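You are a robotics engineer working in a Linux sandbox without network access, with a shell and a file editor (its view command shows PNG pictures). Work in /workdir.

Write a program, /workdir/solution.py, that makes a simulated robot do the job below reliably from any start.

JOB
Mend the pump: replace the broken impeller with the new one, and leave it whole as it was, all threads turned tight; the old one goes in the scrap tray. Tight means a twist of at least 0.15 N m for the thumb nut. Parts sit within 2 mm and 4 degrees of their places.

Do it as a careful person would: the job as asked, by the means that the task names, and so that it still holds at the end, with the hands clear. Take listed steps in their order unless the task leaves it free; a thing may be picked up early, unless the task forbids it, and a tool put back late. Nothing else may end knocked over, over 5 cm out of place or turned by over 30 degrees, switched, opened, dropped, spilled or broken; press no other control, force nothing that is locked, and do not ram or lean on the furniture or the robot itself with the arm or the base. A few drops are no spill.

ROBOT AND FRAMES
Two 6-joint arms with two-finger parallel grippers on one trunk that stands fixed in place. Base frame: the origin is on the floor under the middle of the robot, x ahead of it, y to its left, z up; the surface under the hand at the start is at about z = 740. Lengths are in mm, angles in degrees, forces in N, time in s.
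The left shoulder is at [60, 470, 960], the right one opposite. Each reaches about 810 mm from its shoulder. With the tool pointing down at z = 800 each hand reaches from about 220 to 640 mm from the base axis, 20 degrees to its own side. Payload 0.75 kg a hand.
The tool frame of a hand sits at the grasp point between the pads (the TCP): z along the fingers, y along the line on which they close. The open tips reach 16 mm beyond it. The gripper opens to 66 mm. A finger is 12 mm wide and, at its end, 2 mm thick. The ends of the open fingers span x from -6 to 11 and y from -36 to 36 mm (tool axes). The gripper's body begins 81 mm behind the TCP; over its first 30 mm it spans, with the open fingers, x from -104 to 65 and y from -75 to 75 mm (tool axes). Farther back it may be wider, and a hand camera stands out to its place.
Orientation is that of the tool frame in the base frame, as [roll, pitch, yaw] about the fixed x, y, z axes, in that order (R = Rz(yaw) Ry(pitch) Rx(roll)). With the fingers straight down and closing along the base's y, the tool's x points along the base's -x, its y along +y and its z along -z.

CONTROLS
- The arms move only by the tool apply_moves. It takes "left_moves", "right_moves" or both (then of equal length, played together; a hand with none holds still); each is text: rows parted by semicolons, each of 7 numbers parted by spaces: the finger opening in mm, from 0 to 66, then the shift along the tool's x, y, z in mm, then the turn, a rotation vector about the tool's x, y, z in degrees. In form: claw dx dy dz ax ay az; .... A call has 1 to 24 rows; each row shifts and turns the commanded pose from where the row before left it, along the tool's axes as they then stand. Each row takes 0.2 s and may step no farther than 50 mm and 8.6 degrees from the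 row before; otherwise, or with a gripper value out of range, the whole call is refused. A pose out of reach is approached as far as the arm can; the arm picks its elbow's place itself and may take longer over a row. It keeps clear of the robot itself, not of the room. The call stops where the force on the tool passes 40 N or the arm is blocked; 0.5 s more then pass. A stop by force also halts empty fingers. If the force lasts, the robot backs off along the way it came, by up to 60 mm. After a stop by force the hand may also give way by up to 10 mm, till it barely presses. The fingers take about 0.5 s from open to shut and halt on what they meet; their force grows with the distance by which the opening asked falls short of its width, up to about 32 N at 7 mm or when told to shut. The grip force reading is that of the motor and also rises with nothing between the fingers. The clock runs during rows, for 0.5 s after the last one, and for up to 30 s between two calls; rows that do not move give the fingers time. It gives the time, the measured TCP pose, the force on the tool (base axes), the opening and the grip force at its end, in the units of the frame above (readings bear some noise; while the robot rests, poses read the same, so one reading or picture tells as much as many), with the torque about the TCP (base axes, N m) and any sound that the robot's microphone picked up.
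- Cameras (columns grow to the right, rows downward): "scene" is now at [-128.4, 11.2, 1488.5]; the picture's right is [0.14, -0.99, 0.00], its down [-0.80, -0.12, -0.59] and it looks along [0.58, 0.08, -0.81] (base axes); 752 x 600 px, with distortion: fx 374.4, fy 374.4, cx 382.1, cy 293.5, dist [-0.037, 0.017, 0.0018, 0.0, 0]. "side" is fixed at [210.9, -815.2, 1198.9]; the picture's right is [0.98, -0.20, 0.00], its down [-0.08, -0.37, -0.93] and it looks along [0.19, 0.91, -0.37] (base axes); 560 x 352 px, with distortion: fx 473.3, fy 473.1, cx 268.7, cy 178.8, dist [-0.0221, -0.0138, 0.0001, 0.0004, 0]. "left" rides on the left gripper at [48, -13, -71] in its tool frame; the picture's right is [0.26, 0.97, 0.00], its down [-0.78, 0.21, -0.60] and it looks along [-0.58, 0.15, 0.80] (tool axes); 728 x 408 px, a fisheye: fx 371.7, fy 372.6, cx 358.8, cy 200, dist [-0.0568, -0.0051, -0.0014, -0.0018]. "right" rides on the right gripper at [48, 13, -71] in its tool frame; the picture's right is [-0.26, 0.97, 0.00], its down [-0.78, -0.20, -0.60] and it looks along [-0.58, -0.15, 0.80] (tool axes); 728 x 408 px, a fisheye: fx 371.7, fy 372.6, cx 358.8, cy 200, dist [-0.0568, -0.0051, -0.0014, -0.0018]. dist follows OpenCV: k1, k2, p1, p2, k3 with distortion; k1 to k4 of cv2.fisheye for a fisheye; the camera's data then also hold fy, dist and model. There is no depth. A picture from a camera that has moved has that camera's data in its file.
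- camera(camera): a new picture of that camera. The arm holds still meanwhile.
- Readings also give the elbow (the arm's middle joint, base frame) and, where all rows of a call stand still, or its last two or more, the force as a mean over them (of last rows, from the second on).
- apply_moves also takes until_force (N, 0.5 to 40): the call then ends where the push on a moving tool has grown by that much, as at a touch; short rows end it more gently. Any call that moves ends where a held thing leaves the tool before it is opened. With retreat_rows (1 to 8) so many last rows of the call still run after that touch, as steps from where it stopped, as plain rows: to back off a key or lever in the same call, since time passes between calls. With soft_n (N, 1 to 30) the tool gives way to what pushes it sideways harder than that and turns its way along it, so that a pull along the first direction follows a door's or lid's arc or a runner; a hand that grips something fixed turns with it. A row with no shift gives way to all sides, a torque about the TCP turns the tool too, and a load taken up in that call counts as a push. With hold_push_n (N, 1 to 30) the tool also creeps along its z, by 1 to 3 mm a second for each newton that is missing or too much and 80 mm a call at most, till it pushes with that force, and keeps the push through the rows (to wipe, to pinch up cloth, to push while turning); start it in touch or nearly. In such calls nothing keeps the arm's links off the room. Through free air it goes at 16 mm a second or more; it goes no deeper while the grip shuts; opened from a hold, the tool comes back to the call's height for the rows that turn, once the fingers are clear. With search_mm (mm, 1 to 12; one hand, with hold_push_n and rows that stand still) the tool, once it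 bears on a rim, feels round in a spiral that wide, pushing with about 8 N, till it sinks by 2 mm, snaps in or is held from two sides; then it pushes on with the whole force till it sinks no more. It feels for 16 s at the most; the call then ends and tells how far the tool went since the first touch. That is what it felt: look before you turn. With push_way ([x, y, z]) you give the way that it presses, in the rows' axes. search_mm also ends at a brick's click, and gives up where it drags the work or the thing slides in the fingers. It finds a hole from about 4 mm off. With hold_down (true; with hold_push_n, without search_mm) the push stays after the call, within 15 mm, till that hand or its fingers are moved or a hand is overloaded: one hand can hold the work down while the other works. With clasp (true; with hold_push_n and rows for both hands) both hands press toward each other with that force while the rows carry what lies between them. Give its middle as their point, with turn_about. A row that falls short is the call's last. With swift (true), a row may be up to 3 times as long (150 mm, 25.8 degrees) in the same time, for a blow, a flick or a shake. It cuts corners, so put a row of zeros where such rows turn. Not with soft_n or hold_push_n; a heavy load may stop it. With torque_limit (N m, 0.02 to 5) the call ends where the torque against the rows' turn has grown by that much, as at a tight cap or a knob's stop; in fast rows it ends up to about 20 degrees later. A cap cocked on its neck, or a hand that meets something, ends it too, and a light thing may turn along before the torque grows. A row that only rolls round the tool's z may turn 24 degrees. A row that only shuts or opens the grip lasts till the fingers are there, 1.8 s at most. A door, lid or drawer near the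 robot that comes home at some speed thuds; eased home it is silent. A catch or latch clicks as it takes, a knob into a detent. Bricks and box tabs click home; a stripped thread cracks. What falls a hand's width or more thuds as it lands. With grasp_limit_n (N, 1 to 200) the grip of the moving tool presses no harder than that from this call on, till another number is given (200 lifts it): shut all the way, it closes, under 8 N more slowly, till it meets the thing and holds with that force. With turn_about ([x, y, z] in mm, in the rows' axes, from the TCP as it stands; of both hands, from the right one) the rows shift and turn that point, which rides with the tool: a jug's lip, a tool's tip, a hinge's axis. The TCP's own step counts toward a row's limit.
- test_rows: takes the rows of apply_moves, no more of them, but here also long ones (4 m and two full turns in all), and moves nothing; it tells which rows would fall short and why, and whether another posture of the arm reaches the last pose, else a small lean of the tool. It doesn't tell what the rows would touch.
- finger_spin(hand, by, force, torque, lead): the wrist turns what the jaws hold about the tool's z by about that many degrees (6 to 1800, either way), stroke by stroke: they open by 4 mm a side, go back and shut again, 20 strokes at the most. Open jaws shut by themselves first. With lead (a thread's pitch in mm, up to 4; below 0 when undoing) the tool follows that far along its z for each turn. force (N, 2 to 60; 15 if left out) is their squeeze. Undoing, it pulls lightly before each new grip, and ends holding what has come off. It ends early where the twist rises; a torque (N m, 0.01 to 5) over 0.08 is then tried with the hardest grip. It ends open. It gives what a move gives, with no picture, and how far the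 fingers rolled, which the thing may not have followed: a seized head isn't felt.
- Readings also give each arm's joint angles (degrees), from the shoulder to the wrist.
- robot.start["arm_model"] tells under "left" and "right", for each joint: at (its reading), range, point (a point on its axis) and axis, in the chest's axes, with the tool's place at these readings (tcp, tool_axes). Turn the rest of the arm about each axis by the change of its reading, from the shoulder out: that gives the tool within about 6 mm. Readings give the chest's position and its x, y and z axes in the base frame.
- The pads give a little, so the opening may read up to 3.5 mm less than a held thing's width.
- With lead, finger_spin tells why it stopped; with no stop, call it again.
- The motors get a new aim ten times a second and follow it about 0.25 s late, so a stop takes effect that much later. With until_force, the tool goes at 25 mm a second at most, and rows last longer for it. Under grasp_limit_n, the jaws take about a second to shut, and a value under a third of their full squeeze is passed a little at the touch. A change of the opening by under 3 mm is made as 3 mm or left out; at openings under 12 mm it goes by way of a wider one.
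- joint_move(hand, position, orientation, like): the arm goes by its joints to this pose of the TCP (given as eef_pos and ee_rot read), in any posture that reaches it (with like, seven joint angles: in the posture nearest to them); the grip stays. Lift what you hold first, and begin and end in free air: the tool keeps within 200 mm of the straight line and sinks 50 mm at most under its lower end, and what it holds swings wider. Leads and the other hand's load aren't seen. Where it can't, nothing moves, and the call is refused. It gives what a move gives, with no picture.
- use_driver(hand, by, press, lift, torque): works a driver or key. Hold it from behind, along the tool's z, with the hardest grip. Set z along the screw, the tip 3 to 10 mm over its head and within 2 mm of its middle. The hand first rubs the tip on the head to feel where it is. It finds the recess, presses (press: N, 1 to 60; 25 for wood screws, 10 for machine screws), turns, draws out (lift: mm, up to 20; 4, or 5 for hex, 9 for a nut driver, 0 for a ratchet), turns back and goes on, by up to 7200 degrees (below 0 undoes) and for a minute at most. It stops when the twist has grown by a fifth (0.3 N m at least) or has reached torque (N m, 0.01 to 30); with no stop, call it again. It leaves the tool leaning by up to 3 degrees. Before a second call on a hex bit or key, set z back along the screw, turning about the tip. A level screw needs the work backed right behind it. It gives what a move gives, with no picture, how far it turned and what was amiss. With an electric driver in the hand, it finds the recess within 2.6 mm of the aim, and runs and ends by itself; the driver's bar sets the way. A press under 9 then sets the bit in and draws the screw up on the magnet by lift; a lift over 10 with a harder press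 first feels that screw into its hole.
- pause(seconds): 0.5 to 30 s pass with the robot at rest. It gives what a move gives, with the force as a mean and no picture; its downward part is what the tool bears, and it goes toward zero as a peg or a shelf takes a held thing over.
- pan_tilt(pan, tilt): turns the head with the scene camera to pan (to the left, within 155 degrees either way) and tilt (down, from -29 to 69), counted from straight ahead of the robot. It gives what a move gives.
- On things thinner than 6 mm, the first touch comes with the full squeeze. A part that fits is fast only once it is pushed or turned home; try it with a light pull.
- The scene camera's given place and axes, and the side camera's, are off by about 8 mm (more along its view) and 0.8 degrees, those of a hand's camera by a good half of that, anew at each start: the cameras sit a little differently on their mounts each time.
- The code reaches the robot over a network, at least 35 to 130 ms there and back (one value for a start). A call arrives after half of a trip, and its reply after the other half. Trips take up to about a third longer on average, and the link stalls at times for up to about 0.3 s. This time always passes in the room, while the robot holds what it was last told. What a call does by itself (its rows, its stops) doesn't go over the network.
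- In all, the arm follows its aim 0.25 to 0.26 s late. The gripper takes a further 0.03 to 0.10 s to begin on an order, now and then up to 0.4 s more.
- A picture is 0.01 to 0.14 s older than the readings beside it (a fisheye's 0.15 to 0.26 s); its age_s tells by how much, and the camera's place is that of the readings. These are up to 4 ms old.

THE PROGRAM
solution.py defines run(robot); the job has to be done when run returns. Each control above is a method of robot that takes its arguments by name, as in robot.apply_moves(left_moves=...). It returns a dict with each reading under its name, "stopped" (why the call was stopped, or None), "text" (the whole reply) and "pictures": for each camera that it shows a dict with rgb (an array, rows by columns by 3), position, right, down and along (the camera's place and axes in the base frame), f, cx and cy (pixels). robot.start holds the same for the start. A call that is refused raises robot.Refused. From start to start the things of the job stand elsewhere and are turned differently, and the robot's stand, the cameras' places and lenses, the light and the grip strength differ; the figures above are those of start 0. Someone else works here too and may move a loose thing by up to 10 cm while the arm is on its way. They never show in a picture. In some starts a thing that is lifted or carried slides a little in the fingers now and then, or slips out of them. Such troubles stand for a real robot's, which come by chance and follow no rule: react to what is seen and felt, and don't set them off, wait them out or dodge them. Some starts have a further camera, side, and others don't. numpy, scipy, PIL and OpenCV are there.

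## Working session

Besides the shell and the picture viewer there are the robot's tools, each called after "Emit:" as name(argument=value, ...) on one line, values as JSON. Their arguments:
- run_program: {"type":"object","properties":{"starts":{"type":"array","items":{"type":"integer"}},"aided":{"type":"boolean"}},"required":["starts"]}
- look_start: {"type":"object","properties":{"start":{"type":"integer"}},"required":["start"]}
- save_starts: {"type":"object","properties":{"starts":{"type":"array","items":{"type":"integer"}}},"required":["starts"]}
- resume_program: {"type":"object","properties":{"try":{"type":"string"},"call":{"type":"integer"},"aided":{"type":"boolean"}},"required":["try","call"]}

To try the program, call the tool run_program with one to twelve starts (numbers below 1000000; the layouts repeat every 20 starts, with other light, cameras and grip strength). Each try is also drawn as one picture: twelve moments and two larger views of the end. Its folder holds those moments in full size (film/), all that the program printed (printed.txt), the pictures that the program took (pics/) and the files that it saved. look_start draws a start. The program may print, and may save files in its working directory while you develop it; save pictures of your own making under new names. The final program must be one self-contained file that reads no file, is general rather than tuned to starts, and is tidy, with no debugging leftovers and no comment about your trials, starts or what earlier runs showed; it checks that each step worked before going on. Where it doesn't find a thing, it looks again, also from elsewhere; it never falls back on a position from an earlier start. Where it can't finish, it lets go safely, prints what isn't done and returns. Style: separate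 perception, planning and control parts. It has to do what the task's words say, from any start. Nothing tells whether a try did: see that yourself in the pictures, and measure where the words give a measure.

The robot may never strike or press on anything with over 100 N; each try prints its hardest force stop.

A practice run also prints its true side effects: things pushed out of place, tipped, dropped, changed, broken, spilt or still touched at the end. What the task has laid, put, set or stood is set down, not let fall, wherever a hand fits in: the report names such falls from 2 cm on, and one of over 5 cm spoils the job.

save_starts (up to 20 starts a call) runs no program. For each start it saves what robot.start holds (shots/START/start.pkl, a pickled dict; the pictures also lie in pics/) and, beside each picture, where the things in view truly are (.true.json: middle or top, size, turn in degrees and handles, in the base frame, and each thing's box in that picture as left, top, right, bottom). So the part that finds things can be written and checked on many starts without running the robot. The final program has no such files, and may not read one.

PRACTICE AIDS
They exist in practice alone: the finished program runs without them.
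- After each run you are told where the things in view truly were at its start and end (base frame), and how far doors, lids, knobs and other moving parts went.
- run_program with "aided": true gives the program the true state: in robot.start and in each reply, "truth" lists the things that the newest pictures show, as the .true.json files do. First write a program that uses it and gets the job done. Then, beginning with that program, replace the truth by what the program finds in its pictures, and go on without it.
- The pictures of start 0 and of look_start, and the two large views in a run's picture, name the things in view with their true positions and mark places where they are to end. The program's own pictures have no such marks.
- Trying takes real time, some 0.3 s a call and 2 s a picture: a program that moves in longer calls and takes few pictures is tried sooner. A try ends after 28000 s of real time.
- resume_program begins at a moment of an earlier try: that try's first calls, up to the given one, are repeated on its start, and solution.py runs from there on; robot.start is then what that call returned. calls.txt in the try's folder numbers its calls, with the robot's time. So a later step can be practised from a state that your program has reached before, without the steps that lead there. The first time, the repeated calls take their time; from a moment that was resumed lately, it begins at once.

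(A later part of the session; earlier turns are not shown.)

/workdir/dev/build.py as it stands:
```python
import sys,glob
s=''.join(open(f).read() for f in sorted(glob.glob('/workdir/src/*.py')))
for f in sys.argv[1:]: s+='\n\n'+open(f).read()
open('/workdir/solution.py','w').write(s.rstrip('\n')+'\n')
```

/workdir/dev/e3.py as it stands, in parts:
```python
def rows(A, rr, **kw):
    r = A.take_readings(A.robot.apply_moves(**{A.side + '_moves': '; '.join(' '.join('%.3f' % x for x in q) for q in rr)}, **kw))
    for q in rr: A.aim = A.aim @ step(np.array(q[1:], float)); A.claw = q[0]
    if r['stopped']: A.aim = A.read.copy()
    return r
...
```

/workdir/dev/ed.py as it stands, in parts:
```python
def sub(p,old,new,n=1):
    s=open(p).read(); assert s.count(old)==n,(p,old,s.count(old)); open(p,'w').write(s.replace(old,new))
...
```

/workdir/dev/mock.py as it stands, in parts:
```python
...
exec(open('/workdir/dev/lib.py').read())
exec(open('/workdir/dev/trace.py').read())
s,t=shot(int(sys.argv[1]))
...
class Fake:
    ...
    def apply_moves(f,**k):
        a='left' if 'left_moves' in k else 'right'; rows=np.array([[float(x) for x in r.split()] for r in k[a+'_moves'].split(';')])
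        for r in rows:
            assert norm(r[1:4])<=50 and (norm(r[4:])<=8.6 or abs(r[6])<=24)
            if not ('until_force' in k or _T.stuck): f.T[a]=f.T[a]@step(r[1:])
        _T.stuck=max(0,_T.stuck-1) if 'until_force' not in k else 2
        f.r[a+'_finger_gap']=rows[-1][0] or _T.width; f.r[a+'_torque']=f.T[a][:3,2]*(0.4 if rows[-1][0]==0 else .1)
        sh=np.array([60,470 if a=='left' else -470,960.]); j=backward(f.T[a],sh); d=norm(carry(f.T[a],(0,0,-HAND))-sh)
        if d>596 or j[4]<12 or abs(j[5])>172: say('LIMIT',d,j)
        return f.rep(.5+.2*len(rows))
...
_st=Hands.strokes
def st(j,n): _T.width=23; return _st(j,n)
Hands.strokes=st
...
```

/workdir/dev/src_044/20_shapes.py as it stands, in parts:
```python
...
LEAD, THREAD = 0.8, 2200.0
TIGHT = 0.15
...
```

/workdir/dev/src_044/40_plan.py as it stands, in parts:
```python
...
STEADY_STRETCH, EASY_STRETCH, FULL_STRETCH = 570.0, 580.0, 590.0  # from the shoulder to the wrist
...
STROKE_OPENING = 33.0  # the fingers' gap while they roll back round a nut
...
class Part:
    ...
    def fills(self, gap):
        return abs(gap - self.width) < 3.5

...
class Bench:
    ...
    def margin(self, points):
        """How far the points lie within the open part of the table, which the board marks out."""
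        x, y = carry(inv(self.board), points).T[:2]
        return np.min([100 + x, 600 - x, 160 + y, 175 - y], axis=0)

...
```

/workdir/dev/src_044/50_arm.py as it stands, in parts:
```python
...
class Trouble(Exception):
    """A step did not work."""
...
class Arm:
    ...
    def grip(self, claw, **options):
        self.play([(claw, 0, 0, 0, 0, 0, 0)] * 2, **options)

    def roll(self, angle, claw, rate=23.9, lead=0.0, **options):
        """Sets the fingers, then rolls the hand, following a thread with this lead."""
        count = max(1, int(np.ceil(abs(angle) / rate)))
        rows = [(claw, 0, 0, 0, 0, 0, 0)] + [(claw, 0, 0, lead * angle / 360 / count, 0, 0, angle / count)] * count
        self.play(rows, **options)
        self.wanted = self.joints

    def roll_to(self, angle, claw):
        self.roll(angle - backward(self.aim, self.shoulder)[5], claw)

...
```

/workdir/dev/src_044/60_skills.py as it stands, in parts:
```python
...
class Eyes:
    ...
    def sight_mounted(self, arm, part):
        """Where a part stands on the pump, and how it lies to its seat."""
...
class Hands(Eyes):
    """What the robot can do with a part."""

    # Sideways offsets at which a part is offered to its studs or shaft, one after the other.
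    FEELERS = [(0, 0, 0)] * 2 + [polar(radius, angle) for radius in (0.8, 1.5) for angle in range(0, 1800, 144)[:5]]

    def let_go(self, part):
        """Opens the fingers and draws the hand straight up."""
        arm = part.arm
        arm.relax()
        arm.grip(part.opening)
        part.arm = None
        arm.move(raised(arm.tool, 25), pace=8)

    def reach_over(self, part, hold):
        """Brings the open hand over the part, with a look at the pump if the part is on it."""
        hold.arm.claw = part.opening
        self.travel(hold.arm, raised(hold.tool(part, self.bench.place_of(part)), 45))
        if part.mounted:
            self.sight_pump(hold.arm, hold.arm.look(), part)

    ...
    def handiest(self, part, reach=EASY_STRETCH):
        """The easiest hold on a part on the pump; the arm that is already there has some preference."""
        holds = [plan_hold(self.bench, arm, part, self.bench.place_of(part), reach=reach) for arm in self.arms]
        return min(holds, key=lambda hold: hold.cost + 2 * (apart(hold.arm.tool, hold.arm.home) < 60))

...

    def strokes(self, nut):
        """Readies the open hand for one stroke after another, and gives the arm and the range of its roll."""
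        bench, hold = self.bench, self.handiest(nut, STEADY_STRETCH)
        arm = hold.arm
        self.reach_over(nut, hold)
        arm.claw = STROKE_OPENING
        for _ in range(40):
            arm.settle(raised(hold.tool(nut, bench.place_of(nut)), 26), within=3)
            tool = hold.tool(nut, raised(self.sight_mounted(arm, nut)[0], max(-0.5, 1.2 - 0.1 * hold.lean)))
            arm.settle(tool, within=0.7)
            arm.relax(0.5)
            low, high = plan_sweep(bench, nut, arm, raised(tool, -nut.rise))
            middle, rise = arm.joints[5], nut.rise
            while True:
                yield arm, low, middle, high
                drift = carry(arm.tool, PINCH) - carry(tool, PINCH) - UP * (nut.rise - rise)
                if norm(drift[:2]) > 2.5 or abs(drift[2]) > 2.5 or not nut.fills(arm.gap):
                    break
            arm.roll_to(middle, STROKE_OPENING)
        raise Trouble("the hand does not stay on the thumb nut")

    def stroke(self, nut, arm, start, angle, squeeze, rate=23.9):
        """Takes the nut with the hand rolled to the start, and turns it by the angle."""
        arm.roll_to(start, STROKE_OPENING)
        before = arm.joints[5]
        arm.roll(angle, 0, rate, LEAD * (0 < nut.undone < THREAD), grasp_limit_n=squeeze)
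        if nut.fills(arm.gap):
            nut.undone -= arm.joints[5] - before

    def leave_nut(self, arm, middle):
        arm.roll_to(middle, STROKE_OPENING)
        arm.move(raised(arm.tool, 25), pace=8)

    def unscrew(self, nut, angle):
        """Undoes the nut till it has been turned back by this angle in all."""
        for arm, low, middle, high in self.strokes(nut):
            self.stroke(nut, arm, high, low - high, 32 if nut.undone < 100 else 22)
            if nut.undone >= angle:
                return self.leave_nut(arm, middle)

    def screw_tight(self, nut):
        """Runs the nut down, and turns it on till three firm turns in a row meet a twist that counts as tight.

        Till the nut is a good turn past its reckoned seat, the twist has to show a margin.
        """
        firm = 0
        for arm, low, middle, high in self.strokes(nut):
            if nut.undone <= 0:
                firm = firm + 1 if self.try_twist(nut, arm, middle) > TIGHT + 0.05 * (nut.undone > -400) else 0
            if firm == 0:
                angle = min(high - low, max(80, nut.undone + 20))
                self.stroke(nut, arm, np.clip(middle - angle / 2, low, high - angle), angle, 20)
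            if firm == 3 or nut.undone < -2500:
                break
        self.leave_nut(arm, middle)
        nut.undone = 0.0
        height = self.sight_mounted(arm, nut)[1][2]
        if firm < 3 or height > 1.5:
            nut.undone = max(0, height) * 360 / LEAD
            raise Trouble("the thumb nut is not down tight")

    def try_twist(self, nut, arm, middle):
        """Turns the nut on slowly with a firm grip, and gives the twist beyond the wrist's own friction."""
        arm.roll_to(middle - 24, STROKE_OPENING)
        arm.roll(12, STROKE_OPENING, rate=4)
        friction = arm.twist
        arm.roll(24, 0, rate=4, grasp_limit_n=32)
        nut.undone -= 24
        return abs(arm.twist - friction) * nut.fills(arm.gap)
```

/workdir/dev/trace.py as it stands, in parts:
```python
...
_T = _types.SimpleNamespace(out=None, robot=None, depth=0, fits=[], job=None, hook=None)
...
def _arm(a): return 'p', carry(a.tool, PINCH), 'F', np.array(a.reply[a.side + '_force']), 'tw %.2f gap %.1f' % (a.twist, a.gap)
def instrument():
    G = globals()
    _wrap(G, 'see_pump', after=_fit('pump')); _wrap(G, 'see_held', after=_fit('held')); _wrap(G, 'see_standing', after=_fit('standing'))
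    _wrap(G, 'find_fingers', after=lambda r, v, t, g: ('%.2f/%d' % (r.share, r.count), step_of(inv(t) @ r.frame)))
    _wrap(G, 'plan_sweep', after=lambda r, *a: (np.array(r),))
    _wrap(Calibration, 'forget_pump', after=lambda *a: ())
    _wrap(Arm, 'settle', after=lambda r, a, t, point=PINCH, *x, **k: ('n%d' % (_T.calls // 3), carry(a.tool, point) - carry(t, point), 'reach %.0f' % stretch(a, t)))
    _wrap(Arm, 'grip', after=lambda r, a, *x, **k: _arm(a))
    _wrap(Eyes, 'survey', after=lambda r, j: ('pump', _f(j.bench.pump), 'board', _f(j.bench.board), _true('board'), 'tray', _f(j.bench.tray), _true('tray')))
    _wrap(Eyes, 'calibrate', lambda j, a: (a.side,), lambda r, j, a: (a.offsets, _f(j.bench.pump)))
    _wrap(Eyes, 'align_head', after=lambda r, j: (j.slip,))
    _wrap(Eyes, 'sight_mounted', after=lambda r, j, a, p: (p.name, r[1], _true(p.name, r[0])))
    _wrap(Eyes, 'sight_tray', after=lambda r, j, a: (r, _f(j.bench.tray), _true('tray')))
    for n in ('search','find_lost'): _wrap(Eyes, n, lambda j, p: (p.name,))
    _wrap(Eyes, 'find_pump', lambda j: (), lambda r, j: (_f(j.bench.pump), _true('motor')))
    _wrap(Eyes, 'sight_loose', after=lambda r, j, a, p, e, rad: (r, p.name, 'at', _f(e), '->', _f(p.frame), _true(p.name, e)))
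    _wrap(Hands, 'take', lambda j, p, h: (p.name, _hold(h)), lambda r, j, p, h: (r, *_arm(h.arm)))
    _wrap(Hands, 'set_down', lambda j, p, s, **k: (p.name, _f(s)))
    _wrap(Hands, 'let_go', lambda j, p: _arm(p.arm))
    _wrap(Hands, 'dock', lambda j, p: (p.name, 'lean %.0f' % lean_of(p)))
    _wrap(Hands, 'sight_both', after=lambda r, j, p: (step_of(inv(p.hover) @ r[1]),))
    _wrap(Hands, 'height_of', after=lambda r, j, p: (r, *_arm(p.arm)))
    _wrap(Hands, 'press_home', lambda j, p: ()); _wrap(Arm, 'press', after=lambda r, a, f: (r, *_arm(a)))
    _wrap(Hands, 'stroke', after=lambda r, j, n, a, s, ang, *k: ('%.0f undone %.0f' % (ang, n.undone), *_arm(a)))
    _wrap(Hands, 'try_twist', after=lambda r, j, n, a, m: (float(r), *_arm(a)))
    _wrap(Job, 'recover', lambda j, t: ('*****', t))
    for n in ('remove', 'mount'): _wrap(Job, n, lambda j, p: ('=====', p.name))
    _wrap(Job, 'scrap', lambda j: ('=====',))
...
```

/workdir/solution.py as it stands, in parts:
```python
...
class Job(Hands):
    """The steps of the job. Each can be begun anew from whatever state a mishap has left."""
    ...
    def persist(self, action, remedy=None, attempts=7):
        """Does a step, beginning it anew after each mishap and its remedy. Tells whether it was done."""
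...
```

View /workdir/view/h110.jpg

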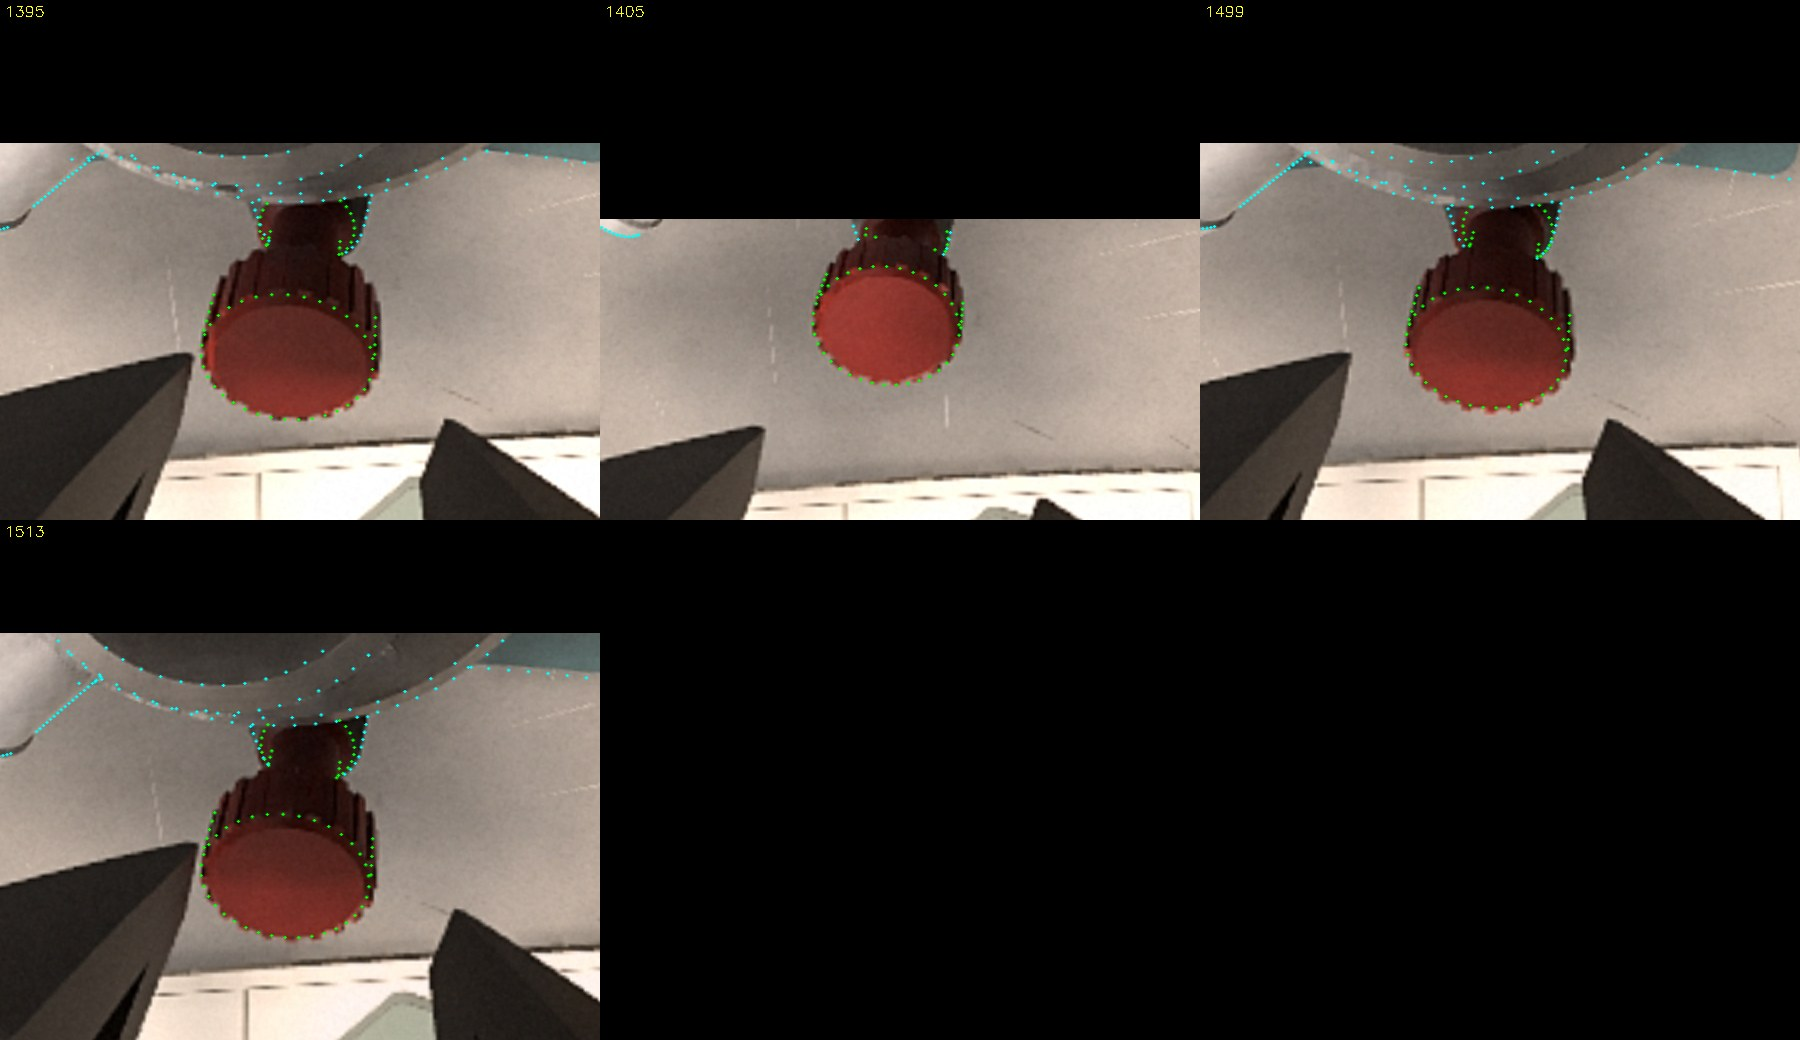

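View /workdir/view/h115.jpg

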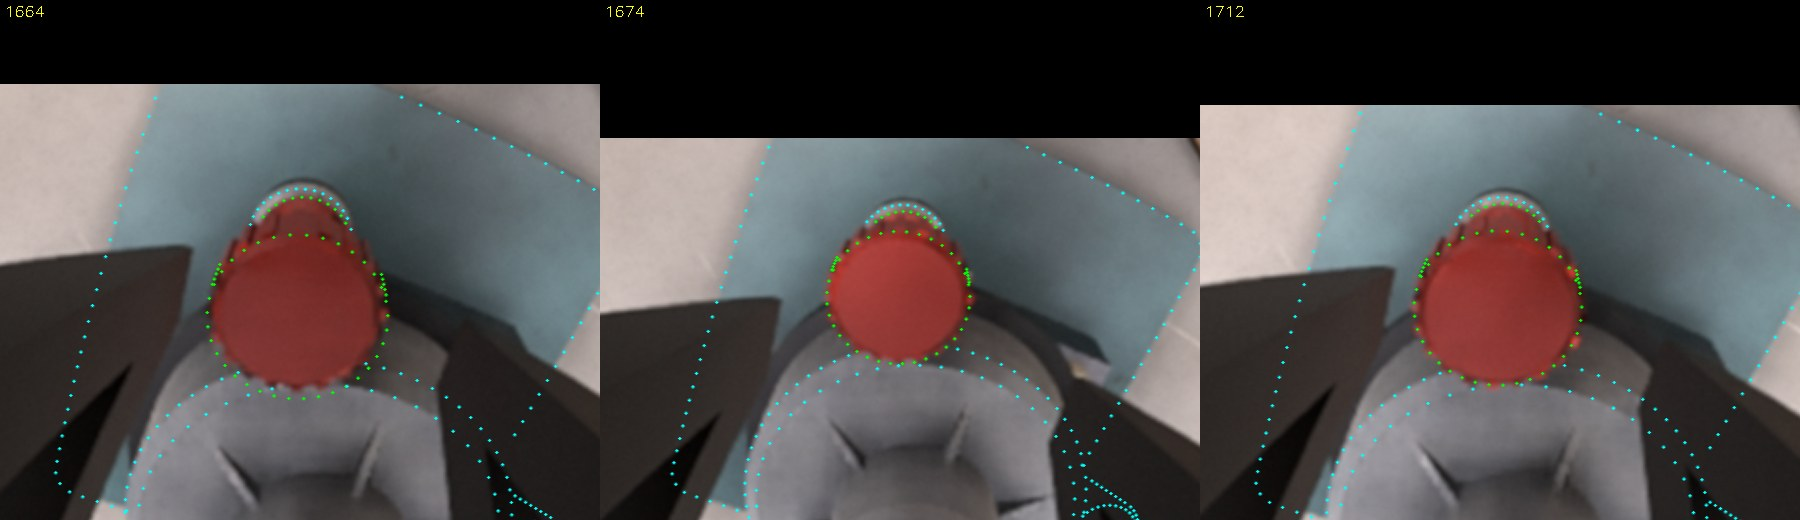

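```bash
cd /workdir && python3 - <<'E'
import sys; sys.path.insert(0,'dev')
from ed import *
p='src/60_skills.py'; s=open(p).read()
sub(p,'''    def strokes(self, nut):
        """Readies the open hand for one stroke after another, and gives the arm and the range of its roll."""
        bench, hold = self.bench, self.handiest(nut, STEADY_STRETCH)
        arm = hold.arm
        self.reach_over(nut, hold)
        arm.claw = STROKE_OPENING
        for _ in range(40):
''','''    def strokes(self, nut, hold):
        """Readies the open hand for one stroke after another, and gives the range of its roll."""
        bench, arm = self.bench, hold.arm
        self.reach_over(nut, hold)
        arm.claw = STROKE_OPENING
        for _ in range(60):
''')
sub(p,"                yield arm, low, middle, high\n","                yield low, middle, high\n")
s=open(p).read(); a=s.index('    def unscrew(self')
tail=s[s.index("        return abs(arm.twist - friction) * nut.fills(arm.gap)\n")+len("        return abs(arm.twist - friction) * nut.fills(arm.gap)\n"):]
open(p,'w').write(s[:a]+'''    def unscrew(self, nut, angle):
        """Undoes the nut till it has been turned back by this angle in all."""
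        hold = self.handiest(nut, STEADY_STRETCH)
        for low, middle, high in self.strokes(nut, hold):
            self.stroke(nut, hold.arm, high, low - high, 32 if nut.undone < 100 else 22)
            if nut.undone >= angle:
                return self.leave_nut(hold.arm, middle)

    def screw_tight(self, nut):
        """Runs the nut down, and turns it on till three firm turns in a row meet a twist that counts as tight.

        Till the nut is a good turn past its reckoned seat, the twist has to show a margin.
        """
        hold, twists = self.handiest(nut, STEADY_STRETCH), []
        for low, middle, high in self.strokes(nut, hold):
            to_go = nut.undone + self.LEAN_LOSS * hold.lean
            if to_go <= 0:
                twist = self.try_twist(nut, hold, middle)
                twists = twists + [twist] if twist > TIGHT + 0.05 * (to_go > -400) else []
            if not twists:
                angle = min(high - low, max(80, to_go + 20))
                self.stroke(nut, hold.arm, np.clip(middle - angle / 2, low, high - angle), angle, 20)
            if len(twists) == 3 or to_go < -2500:
                break
        self.leave_nut(hold.arm, middle)
        nut.undone = 0.0
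        height = self.sight_mounted(hold.arm, nut)[1][2]
        if len(twists) < 3 or height > 1.5:
            nut.undone = max(0, height) * 360 / LEAD
            raise Trouble(f"the thumb nut seems {'to stand too high' if len(twists) == 3 else 'not to get tight'}")
        print(f"The thumb nut holds a twist of {min(twists):.2f} N m.")

    def try_twist(self, nut, hold, middle):
        """Turns the nut on slowly with a firm grip. Gives the twist beyond the wrist's friction and the pads' drag."""
        arm = hold.arm
        arm.roll_to(middle - 24, STROKE_OPENING)
        arm.roll(12, STROKE_OPENING, rate=4)
        friction = arm.twist
        arm.roll(24, 0, rate=4, grasp_limit_n=32)
        nut.undone -= 24
        return (abs(arm.twist - friction) - self.LEAN_DRAG * hold.lean) * nut.fills(arm.gap)
'''+tail)
sub(p,'''for angle in range(0, 1800, 144)[:5]]
''','''for angle in range(0, 720, 144)]
    # For each degree of lean, the turn that a nut falls behind over its thread, and the twist felt on a free one.
    LEAN_LOSS, LEAN_DRAG = 10.0, 0.009
''')
sub('dev/trace.py',"after=lambda r, j, n, a, m: (float(r), *_arm(a)))","after=lambda r, j, n, h, m: (float(r), 'lean %.0f' % h.lean, *_arm(h.arm)))")
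sub('dev/mock.py',"def st(j,n): _T.width=23; return _st(j,n)","def st(j,n,h): _T.width=23; return _st(j,n,h)")
sub('dev/mock.py',"(0.4 if rows[-1][0]==0 else .1)","(0.6 if rows[-1][0]==0 else .1)")
E
python3 -c "print(list(range(0,1800,144)[:5])==list(range(0,720,144)))"; awk 'length>120{print FILENAME": "FNR": "length}' src/*.py; dev/b.sh && (timeout 280 python3 dev/mock.py 11 2>&1 | tail -7 & timeout 280 python3 dev/mock.py 8 2>&1 | tail -3; wait); grep -c LIMIT /tmp/mock11.txt /tmp/mock8.txt; grep -B2 -m3 try_twist /tmp/mock11.txt | cut -c1-100
```

```text
True
The thumb nut holds a twist of 0.50 N m.
Done: screw thumb nut 3 tight.
855.5999999999965 687 90
The thumb nut holds a twist of 0.30 N m.
Done: screw thumb nut 1 tight.
The thumb nut holds a twist of 0.50 N m.
Done: screw thumb nut 2 tight.
The thumb nut holds a twist of 0.45 N m.
Done: screw thumb nut 3 tight.
1081.7999999999993 980 95
/tmp/mock11.txt:0
/tmp/mock8.txt:0
 756  801   stroke> 45 undone -185 p [577.5 -89.4 844.5] F [0.1 0.  0.5] tw 0.60 gap 23.0
 758  803   stroke> 45 undone -230 p [577.5 -89.4 844.5] F [0.1 0.  0.5] tw 0.60 gap 23.0
 761  807   try_twist> 0.30 lean 22 p [577.5 -89.5 844.5] F [0.1 0.  0.5] tw 0.60 gap 23.0
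 764  812   try_twist> 0.30 lean 22 p [577.5 -89.5 844.5] F [0.1 0.  0.5] tw 0.60 gap 23.0
 767  816   try_twist> 0.30 lean 22 p [577.5 -89.5 844.5] F [0.1 0.  0.5] tw 0.60 gap 23.0
```

```bash
cd /workdir && cat > dev/e19.py <<'E'
def _run(robot):
    j=Job(robot); j.persist(j.prepare,j.recover)
    nut=max(j.bench.nuts,key=lambda n:j.handiest(n,STEADY_STRETCH).lean)
    if j.persist(partial(j.remove,nut),j.recover): print(j.persist(partial(j.mount,nut),j.recover))
    j.persist(j.withdraw)
E
rm -rf dev/src_046; cp -r src dev/src_046; python3 dev/build.py dev/trace.py dev/e19.py && python3 -m py_compile solution.py
```

```text
(no output)
```

Emit:
run_program(starts=[31,111,271,291,110,230,222,225,224], aided=true)

```text
start 31: the program ran to its end; ended at 1437 s after 1081 calls; force stops 0; side effects: none; picture: runs/046_start31/film.png
truly, at the start (base frame, mm): pump motor middle [550.0, -130.0, 784.0], turned -41.0 degrees; pump cover middle [560.0, -122.0, 835.0], turned -41.0 degrees; new impeller middle [494.0, 127.0, 757.0], turned 122.0 degrees; thumb nut middle [584.0, -91.0, 831.0], turned -41.0 degrees; thumb nut middle [500.0, -116.0, 831.0], turned -41.0 degrees; thumb nut middle [572.0, -177.0, 831.0], turned -41.0 degrees; scrap tray top [543.0, -339.0, 744.0], turned 66.0 degrees; scrap tray middle [543.0, -339.0, 755.0], turned -114.0 degrees; brown parts board middle [450.0, 90.0, 749.0], turned -90.0 degrees; green plug middle [398.0, -568.0, 770.0], turned -90.0 degrees; black plug middle [360.0, -568.0, 770.0], turned -90.0 degrees; brown plug middle [436.0, -568.0, 770.0], turned -90.0 degrees; blue plug middle [474.0, -568.0, 770.0], turned -90.0 degrees; pump leaflet middle [769.0, -244.0, 873.0], turned -90.0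 degrees
truly, at the end (base frame, mm): pump motor middle [549.0, -127.0, 784.0], turned -38.0 degrees; pump cover middle [559.0, -119.0, 835.0], turned -38.0 degrees; new impeller middle [494.0, 127.0, 757.0], turned 122.0 degrees; thumb nut middle [582.0, -86.0, 831.0], turned -172.0 degrees; thumb nut middle [499.0, -115.0, 831.0], turned -38.0 degrees; thumb nut middle [573.0, -173.0, 831.0], turned -38.0 degrees; scrap tray top [543.0, -339.0, 744.0], turned 66.0 degrees; folded work shorts middle [462.0, 387.0, 764.0], turned -89.0 degrees; black plug middle [360.0, -568.0, 770.0], turned -90.0 degrees; green plug middle [398.0, -568.0, 770.0], turned -90.0 degrees; folded work shorts middle [453.0, 382.0, 748.0], turned -91.0 degrees; brown plug middle [436.0, -568.0, 770.0], turned -90.0 degrees; blue plug middle [474.0, -568.0, 770.0], turned -90.0 degrees; scrap tray middle [543.0, -339.0, 755.0], turned -114.0 degrees; brown parts board middle [450.0, 90.0, 749.0], turned -90.0 degrees
The thumb nut holds a twist of 0.24 N m.
True

start 111: the program ran to its end; ended at 1709 s after 1286 calls; force stops 0; side effects: none; picture: runs/046_start111/film.png
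truly, at the start (base frame, mm): pump motor middle [550.0, -130.0, 784.0], turned -41.0 degrees; pump cover middle [560.0, -122.0, 835.0], turned -41.0 degrees; new impeller middle [494.0, 127.0, 757.0], turned 122.0 degrees; thumb nut middle [584.0, -91.0, 831.0], turned -41.0 degrees; thumb nut middle [500.0, -116.0, 831.0], turned -41.0 degrees; thumb nut middle [572.0, -177.0, 831.0], turned -41.0 degrees; broken impeller middle [549.0, -130.0, 822.0], turned -41.0 degrees; scrap tray top [543.0, -339.0, 744.0], turned 66.0 degrees; brown parts board middle [450.0, 90.0, 749.0], turned -90.0 degrees; scrap tray middle [543.0, -339.0, 755.0], turned -114.0 degrees; brown plug middle [436.0, -568.0, 770.0], turned -90.0 degrees; green plug middle [398.0, -568.0, 770.0], turned -90.0 degrees; blue plug middle [474.0, -568.0, 770.0], turned -90.0 degrees; black plug middle [360.0, -568.0, 770.0], turned -90.0 degrees; pump leaflet middle [769.0, -244.0, 873.0], turned -90.0 degrees; folded work shorts middle [462.0, 387.0, 764.0], turned -89.0 degrees
truly, at the end (base frame, mm): pump motor middle [548.0, -125.0, 784.0], turned -38.0 degrees; pump cover middle [557.0, -117.0, 835.0], turned -38.0 degrees; new impeller middle [494.0, 127.0, 757.0], turned 122.0 degrees; thumb nut middle [580.0, -84.0, 831.0], turned 150.0 degrees; thumb nut middle [498.0, -114.0, 831.0], turned -38.0 degrees; thumb nut middle [572.0, -172.0, 831.0], turned -38.0 degrees; broken impeller middle [547.0, -125.0, 822.0], turned -38.0 degrees; scrap tray top [543.0, -339.0, 744.0], turned 66.0 degrees; folded work shorts middle [462.0, 387.0, 764.0], turned -89.0 degrees; black plug middle [360.0, -568.0, 770.0], turned -90.0 degrees; green plug middle [398.0, -568.0, 770.0], turned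 -90.0 degrees; folded work shorts middle [453.0, 382.0, 748.0], turned -91.0 degrees; brown plug middle [436.0, -568.0, 770.0], turned -90.0 degrees; blue plug middle [474.0, -568.0, 770.0], turned -90.0 degrees; scrap tray middle [543.0, -339.0, 755.0], turned -114.0 degrees; brown parts board middle [450.0, 90.0, 749.0], turned -90.0 degrees
The thumb nut holds a twist of 0.17 N m.
True

start 271: the program ran to its end; ended at 1408 s after 1162 calls; force stops 0; side effects: none; picture: runs/046_start271/film.png
truly, at the start (base frame, mm): pump motor middle [551.0, -130.0, 784.0], turned -41.0 degrees; pump cover middle [560.0, -122.0, 835.0], turned -41.0 degrees; new impeller middle [494.0, 127.0, 757.0], turned 122.0 degrees; thumb nut middle [584.0, -90.0, 831.0], turned -41.0 degrees; thumb nut middle [500.0, -116.0, 831.0], turned -41.0 degrees; thumb nut middle [572.0, -177.0, 831.0], turned -41.0 degrees; scrap tray top [543.0, -339.0, 744.0], turned 66.0 degrees; brown parts board middle [450.0, 90.0, 749.0], turned -90.0 degrees; scrap tray middle [543.0, -339.0, 755.0], turned -114.0 degrees; folded work shorts middle [462.0, 387.0, 764.0], turned -89.0 degrees; green plug middle [398.0, -568.0, 770.0], turned -90.0 degrees; black plug middle [360.0, -568.0, 770.0], turned -90.0 degrees; brown plug middle [436.0, -568.0, 770.0], turned -90.0 degrees; folded work shorts middle [452.0, 382.0, 748.0], turned -91.0 degrees; blue plug middle [474.0, -568.0, 770.0], turned -90.0 degrees
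truly, at the end (base frame, mm): pump motor middle [549.0, -127.0, 784.0], turned -39.0 degrees; pump cover middle [559.0, -119.0, 835.0], turned -39.0 degrees; new impeller middle [494.0, 127.0, 757.0], turned 122.0 degrees; thumb nut middle [582.0, -87.0, 831.0], turned -124.0 degrees; thumb nut middle [499.0, -114.0, 831.0], turned -39.0 degrees; thumb nut middle [572.0, -174.0, 831.0], turned -39.0 degrees; scrap tray top [543.0, -339.0, 744.0], turned 66.0 degrees; folded work shorts middle [462.0, 387.0, 764.0], turned -89.0 degrees; black plug middle [360.0, -568.0, 770.0], turned -90.0 degrees; green plug middle [398.0, -568.0, 770.0], turned -90.0 degrees; folded work shorts middle [452.0, 382.0, 748.0], turned -91.0 degrees; brown plug middle [436.0, -568.0, 770.0], turned -90.0 degrees; blue plug middle [474.0, -568.0, 770.0], turned -90.0 degrees; scrap tray middle [543.0, -339.0, 755.0], turned -114.0 degrees; brown parts board middle [450.0, 90.0, 749.0], turned -90.0 degrees
The thumb nut holds a twist of 0.24 N m.
True

start 291: the program ran to its end; ended at 1509 s after 1256 calls; force stops 0; side effects: none; picture: runs/046_start291/film.png
truly, at the start (base frame, mm): pump motor middle [551.0, -130.0, 784.0], turned -41.0 degrees; pump cover middle [560.0, -122.0, 835.0], turned -41.0 degrees; new impeller middle [494.0, 127.0, 757.0], turned 122.0 degrees; thumb nut middle [584.0, -90.0, 831.0], turned -41.0 degrees; thumb nut middle [500.0, -116.0, 831.0], turned -41.0 degrees; thumb nut middle [572.0, -177.0, 831.0], turned -41.0 degrees; scrap tray top [543.0, -339.0, 744.0], turned 66.0 degrees; brown parts board middle [450.0, 90.0, 749.0], turned -90.0 degrees; folded work shorts middle [462.0, 387.0, 764.0], turned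 -89.0 degrees
truly, at the end (base frame, mm): pump motor middle [549.0, -127.0, 784.0], turned -39.0 degrees; pump cover middle [558.0, -119.0, 835.0], turned -39.0 degrees; new impeller middle [494.0, 127.0, 757.0], turned 122.0 degrees; thumb nut middle [582.0, -86.0, 831.0], turned 123.0 degrees; thumb nut middle [499.0, -115.0, 831.0], turned -39.0 degrees; thumb nut middle [572.0, -173.0, 831.0], turned -39.0 degrees; scrap tray top [543.0, -339.0, 744.0], turned 66.0 degrees; folded work shorts middle [462.0, 387.0, 764.0], turned -89.0 degrees; black plug middle [360.0, -568.0, 770.0], turned -90.0 degrees; green plug middle [398.0, -568.0, 770.0], turned -90.0 degrees; folded work shorts middle [452.0, 382.0, 748.0], turned -91.0 degrees; brown plug middle [436.0, -568.0, 770.0], turned -90.0 degrees; blue plug middle [474.0, -568.0, 770.0], turned -90.0 degrees; scrap tray middle [543.0, -339.0, 755.0], turned -114.0 degrees; brown parts board middle [450.0, 90.0, 749.0], turned -90.0 degrees
The thumb nut holds a twist of 0.34 N m.
True

start 110: the program ran to its end; ended at 820 s after 655 calls; force stops 6, the hardest at 40 N; side effects: none; picture: runs/046_start110/film.png
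truly, at the start (base frame, mm): pump motor middle [453.0, 27.0, 784.0], turned -101.0 degrees; pump cover middle [464.0, 23.0, 835.0], turned -101.0 degrees; new impeller middle [459.0, 282.0, 757.0], turned -171.0 degrees; thumb nut middle [504.0, 17.0, 831.0], turned -101.0 degrees; thumb nut middle [440.0, 78.0, 831.0], turned -101.0 degrees; thumb nut middle [422.0, -15.0, 831.0], turned -101.0 degrees; scrap tray top [379.0, -179.0, 744.0], turned 121.0 degrees; scrap tray middle [379.0, -179.0, 755.0], turned -59.0 degrees; brown parts board middle [450.0, 240.0, 749.0], turned -90.0 degrees; black plug middle [360.0, -418.0, 770.0], turned -90.0 degrees; green plug middle [398.0, -418.0, 770.0], turned -90.0 degrees; brown plug middle [436.0, -418.0, 770.0], turned -90.0 degrees; blue plug middle [474.0, -418.0, 770.0], turned -90.0 degrees; pump leaflet middle [737.0, -91.0, 873.0], turned -91.0 degrees
truly, at the end (base frame, mm): pump motor middle [470.0, 61.0, 784.0], turned -101.0 degrees; pump cover middle [481.0, 57.0, 835.0], turned -101.0 degrees; new impeller middle [460.0, 293.0, 757.0], turned -173.0 degrees; thumb nut middle [521.0, 51.0, 836.0], turned -116.0 degrees; thumb nut middle [457.0, 112.0, 831.0], turned -101.0 degrees; thumb nut middle [439.0, 19.0, 831.0], turned -85.0 degrees; broken impeller middle [469.0, 62.0, 822.0], turned -101.0 degrees; scrap tray top [379.0, -179.0, 744.0], turned 121.0 degrees; black plug middle [360.0, -418.0, 770.0], turned -90.0 degrees; green plug middle [398.0, -418.0, 770.0], turned -90.0 degrees; brown plug middle [436.0, -418.0, 770.0], turned -90.0 degrees; blue plug middle [474.0, -418.0, 770.0], turned -90.0 degrees; folded work shorts middle [462.0, 537.0, 764.0], turned -89.0 degrees; folded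 work shorts middle [452.0, 532.0, 748.0], turned -91.0 degrees; brown parts board middle [450.0, 252.0, 749.0], turned -91.0 degrees; scrap tray middle [379.0, -179.0, 755.0], turned -59.0 degrees
Mishap: the thumb nut does not sit in the fingers.
Mishap: the left arm stopped: stopped in row 1 (left hand): the force on the tool passed its limit at 40 N (the readings are from after the stop); the commanded pose is now the measured one.
Mishap: the left arm stopped: stopped in row 6 (left hand): the held thing left the tool; the commanded pose is now the measured one.
Mishap: the left arm stopped: stopped in row 2 (left hand): the held thing left the tool; the commanded pose is now the measured one.
Mishap: the left hand does not get to its place.
Mishap: the left arm stopped: stopped in row 2 (left hand): the force on the tool passed its limit at 40 N (the readings are from after the stop); the commanded pose is now the measured one.
Mishap: the left arm stopped: stopped in row 1 (left hand): the force on the tool passed its limit at 40 N (the readings are from after the stop); the commanded pose is now the measured one.
Mishap: the left arm stopped: stopped in row 1 (left hand): the force on the tool passed its limit at 40 N (the readings are from after the stop); the commanded pose is now the measured one.
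Mishap: the left arm stopped: stopped in row 5 (left hand): the force on the tool passed its limit at 40 N (the readings are from after the stop); the commanded pose is now the measured one.
Mishap: the left arm stopped: stopped in row 6 (left hand): the force on the tool passed its limit at 40 N (the readings are from after the stop); the commanded pose is now the measured one.

start 230: the program ran to its end; ended at 1130 s after 905 calls; force stops 0; side effects: none; picture: runs/046_start230/film.png
truly, at the start (base frame, mm): pump motor middle [453.0, 27.0, 784.0], turned -101.0 degrees; pump cover middle [464.0, 23.0, 835.0], turned -101.0 degrees; new impeller middle [459.0, 282.0, 757.0], turned -171.0 degrees; thumb nut middle [504.0, 17.0, 831.0], turned -101.0 degrees; thumb nut middle [440.0, 78.0, 831.0], turned -101.0 degrees; thumb nut middle [422.0, -15.0, 831.0], turned -101.0 degrees; scrap tray top [379.0, -179.0, 744.0], turned 121.0 degrees; scrap tray middle [379.0, -179.0, 755.0], turned -59.0 degrees; green plug middle [398.0, -418.0, 770.0], turned -90.0 degrees; black plug middle [360.0, -418.0, 770.0], turned -90.0 degrees; brown plug middle [436.0, -418.0, 770.0], turned -90.0 degrees; blue plug middle [474.0, -418.0, 770.0], turned -90.0 degrees; brown parts board middle [450.0, 240.0, 749.0], turned -90.0 degrees; pump leaflet middle [737.0, -91.0, 873.0], turned -91.0 degrees
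truly, at the end (base frame, mm): pump motor middle [456.0, 31.0, 784.0], turned -98.0 degrees; pump cover middle [467.0, 27.0, 835.0], turned -98.0 degrees; new impeller middle [459.0, 282.0, 757.0], turned -171.0 degrees; thumb nut middle [507.0, 24.0, 831.0], turned 134.0 degrees; thumb nut middle [441.0, 81.0, 831.0], turned -98.0 degrees; thumb nut middle [427.0, -12.0, 831.0], turned -98.0 degrees; broken impeller middle [455.0, 32.0, 822.0], turned -98.0 degrees; scrap tray top [379.0, -179.0, 744.0], turned 121.0 degrees; black plug middle [360.0, -418.0, 770.0], turned -90.0 degrees; green plug middle [398.0, -418.0, 770.0], turned -90.0 degrees; brown plug middle [436.0, -418.0, 770.0], turned -90.0 degrees; blue plug middle [474.0, -418.0, 770.0], turned -90.0 degrees; folded work shorts middle [462.0, 537.0, 764.0], turned -89.0 degrees; folded work shorts middle [452.0, 532.0, 748.0], turned -91.0 degrees; brown parts board middle [450.0, 240.0, 749.0], turned -90.0 degrees; scrap tray middle [379.0, -179.0, 755.0], turned -59.0 degrees
The thumb nut holds a twist of 0.30 N m.
True

start 222: the program ran to its end; ended at 1345 s after 1113 calls; force stops 0; side effects: none; picture: runs/046_start222/film.png
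truly, at the start (base frame, mm): pump motor middle [468.0, -80.0, 784.0], turned -75.0 degrees; pump cover middle [480.0, -79.0, 835.0], turned -75.0 degrees; new impeller middle [500.0, 193.0, 757.0], turned 165.0 degrees; thumb nut middle [518.0, -66.0, 831.0], turned -75.0 degrees; thumb nut middle [434.0, -40.0, 831.0], turned -75.0 degrees; thumb nut middle [459.0, -131.0, 831.0], turned -75.0 degrees; scrap tray top [648.0, -232.0, 744.0], turned 108.0 degrees; brown parts board middle [560.0, 137.0, 749.0], turned -89.0 degrees
truly, at the end (base frame, mm): pump motor middle [470.0, -81.0, 784.0], turned -76.0 degrees; pump cover middle [482.0, -80.0, 835.0], turned -76.0 degrees; new impeller middle [500.0, 193.0, 757.0], turned 165.0 degrees; thumb nut middle [520.0, -68.0, 831.0], turned -109.0 degrees; thumb nut middle [437.0, -40.0, 831.0], turned -76.0 degrees; thumb nut middle [460.0, -132.0, 831.0], turned -76.0 degrees; scrap tray top [648.0, -232.0, 744.0], turned 108.0 degrees; black plug middle [460.0, -518.0, 770.0], turned -90.0 degrees; green plug middle [498.0, -518.0, 770.0], turned -90.0 degrees; brown plug middle [536.0, -518.0, 770.0], turned -90.0 degrees; folded work shorts middle [562.0, 437.0, 764.0], turned -89.0 degrees; blue plug middle [574.0, -518.0, 770.0], turned -90.0 degrees; folded work shorts middle [553.0, 432.0, 748.0], turned -91.0 degrees
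The thumb nut holds a twist of 0.27 N m.
True

start 225: the program ran to its end; ended at 996 s after 817 calls; force stops 0; side effects: none; picture: runs/046_start225/film.png
truly, at the start (base frame, mm): pump motor middle [489.0, -101.0, 784.0], turned -126.0 degrees; pump cover middle [497.0, -109.0, 835.0], turned -126.0 degrees; new impeller middle [352.0, 146.0, 757.0], turned 3.0 degrees; thumb nut middle [531.0, -131.0, 831.0], turned -126.0 degrees; thumb nut middle [499.0, -49.0, 831.0], turned -126.0 degrees; thumb nut middle [443.0, -126.0, 831.0], turned -126.0 degrees; scrap tray top [506.0, -320.0, 744.0], turned 115.0 degrees; brown parts board middle [370.0, 133.0, 749.0], turned -92.0 degrees; scrap tray middle [506.0, -320.0, 755.0], turned -65.0 degrees; blue plug middle [424.0, -518.0, 770.0], turned -90.0 degrees; brown plug middle [386.0, -518.0, 770.0], turned -90.0 degrees; green plug middle [348.0, -518.0, 770.0], turned -90.0 degrees; black plug middle [310.0, -518.0, 770.0], turned -90.0 degrees; pump leaflet middle [709.0, -194.0, 873.0], turned -90.0 degrees; blue work shorts middle [714.0, 186.0, 774.0], its own corners (two of the hem, then the upper outer ends) [[668.0, 196.0, 741.0], [677.0, 67.0, 741.0], [781.0, 68.0, 745.0], [807.0, 216.0, 742.0]], the middle of its top edge [734.0, 111.0, 741.0], 18% lying open
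truly, at the end (base frame, mm): pump motor middle [483.0, -98.0, 784.0], turned -122.0 degrees; pump cover middle [492.0, -106.0, 835.0], turned -122.0 degrees; new impeller middle [352.0, 146.0, 757.0], turned 3.0 degrees; thumb nut middle [527.0, -126.0, 831.0], turned -122.0 degrees; thumb nut middle [490.0, -46.0, 831.0], turned -90.0 degrees; thumb nut middle [440.0, -126.0, 831.0], turned -122.0 degrees; scrap tray top [506.0, -320.0, 744.0], turned 115.0 degrees; green plug middle [348.0, -518.0, 770.0], turned -90.0 degrees; black plug middle [310.0, -518.0, 770.0], turned -90.0 degrees; brown plug middle [386.0, -518.0, 770.0], turned -90.0 degrees; folded work shorts middle [412.0, 437.0, 764.0], turned -89.0 degrees; blue plug middle [424.0, -518.0, 770.0], turned -90.0 degrees; folded work shorts middle [402.0, 432.0, 748.0], turned -91.0 degrees; scrap tray middle [506.0, -320.0, 755.0], turned -65.0 degrees; brown parts board middle [370.0, 133.0, 749.0], turned -92.0 degrees
The thumb nut holds a twist of 0.22 N m.
True

start 224: the program ran to its end; ended at 1148 s after 909 calls; force stops 0; side effects: none; picture: runs/046_start224/film.png
truly, at the start (base frame, mm): pump motor middle [424.0, -44.0, 784.0], turned -77.0 degrees; pump cover middle [436.0, -43.0, 835.0], turned -77.0 degrees; new impeller middle [517.0, 238.0, 757.0], turned -123.0 degrees; thumb nut middle [474.0, -31.0, 831.0], turned -77.0 degrees; thumb nut middle [391.0, -3.0, 831.0], turned -77.0 degrees; thumb nut middle [413.0, -95.0, 831.0], turned -77.0 degrees; scrap tray top [608.0, -259.0, 744.0], turned 60.0 degrees; brown parts board middle [552.0, 175.0, 749.0], turned -90.0 degrees
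truly, at the end (base frame, mm): pump motor middle [425.0, -45.0, 784.0], turned -78.0 degrees; pump cover middle [437.0, -45.0, 835.0], turned -78.0 degrees; new impeller middle [517.0, 238.0, 757.0], turned -123.0 degrees; thumb nut middle [475.0, -34.0, 831.0], turned 43.0 degrees; thumb nut middle [393.0, -4.0, 831.0], turned -78.0 degrees; thumb nut middle [413.0, -96.0, 831.0], turned -78.0 degrees; scrap tray top [608.0, -259.0, 744.0], turned 60.0 degrees; black plug middle [410.0, -468.0, 770.0], turned -90.0 degrees; green plug middle [448.0, -468.0, 770.0], turned -90.0 degrees; brown plug middle [486.0, -468.0, 770.0], turned -90.0 degrees; blue plug middle [524.0, -468.0, 770.0], turned -90.0 degrees; folded work shorts middle [512.0, 487.0, 764.0], turned -89.0 degrees; folded work shorts middle [503.0, 482.0, 748.0], turned -91.0 degrees; scrap tray middle [608.0, -259.0, 755.0], turned -120.0 degrees; brown parts board middle [552.0, 175.0, 749.0], turned -90.0 degrees
The thumb nut holds a twist of 0.28 N m.
True
```

```bash
cd /workdir; python3 dev/turns.py 046 2>&1 | tail -30; ls runs/046_start110; wc -l runs/046_start110/dev.txt; cat dev/tr.sh; cat dev/e19.py
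```

```text
tart110 
tart111 l21 z836.0->831.0 turn  +44
tart222 l13 z836.0->831.0 turn  +47
tart224 l10 z836.0->831.0 turn  +37
tart225 l9 z836.0->831.0 turn  +58
tart230 l15 z836.0->831.0 turn  +37
tart271 l22 z836.0->831.0 turn  +41
tart291 l23 z836.0->831.0 turn  +42
start31 l22 z836.0->831.0 turn  +39
calls.txt
dev.txt
film
film.png
log.pkl
pics
printed.txt
solution.py
278 runs/046_start110/dev.txt
#!/bin/bash
# tr.sh RUN from to [width]
awk -v a=$2 -v b=$3 '$1>=a && $1<=b' /workdir/runs/$1/dev.txt | grep -vE "stroke>|see_standing>|plan_sweep" | cut -c1-${4:-190}
def _run(robot):
    j=Job(robot); j.persist(j.prepare,j.recover)
    nut=max(j.bench.nuts,key=lambda n:j.handiest(n,STEADY_STRETCH).lean)
    if j.persist(partial(j.remove,nut),j.recover): print(j.persist(partial(j.mount,nut),j.recover))
    j.persist(j.withdraw)
```

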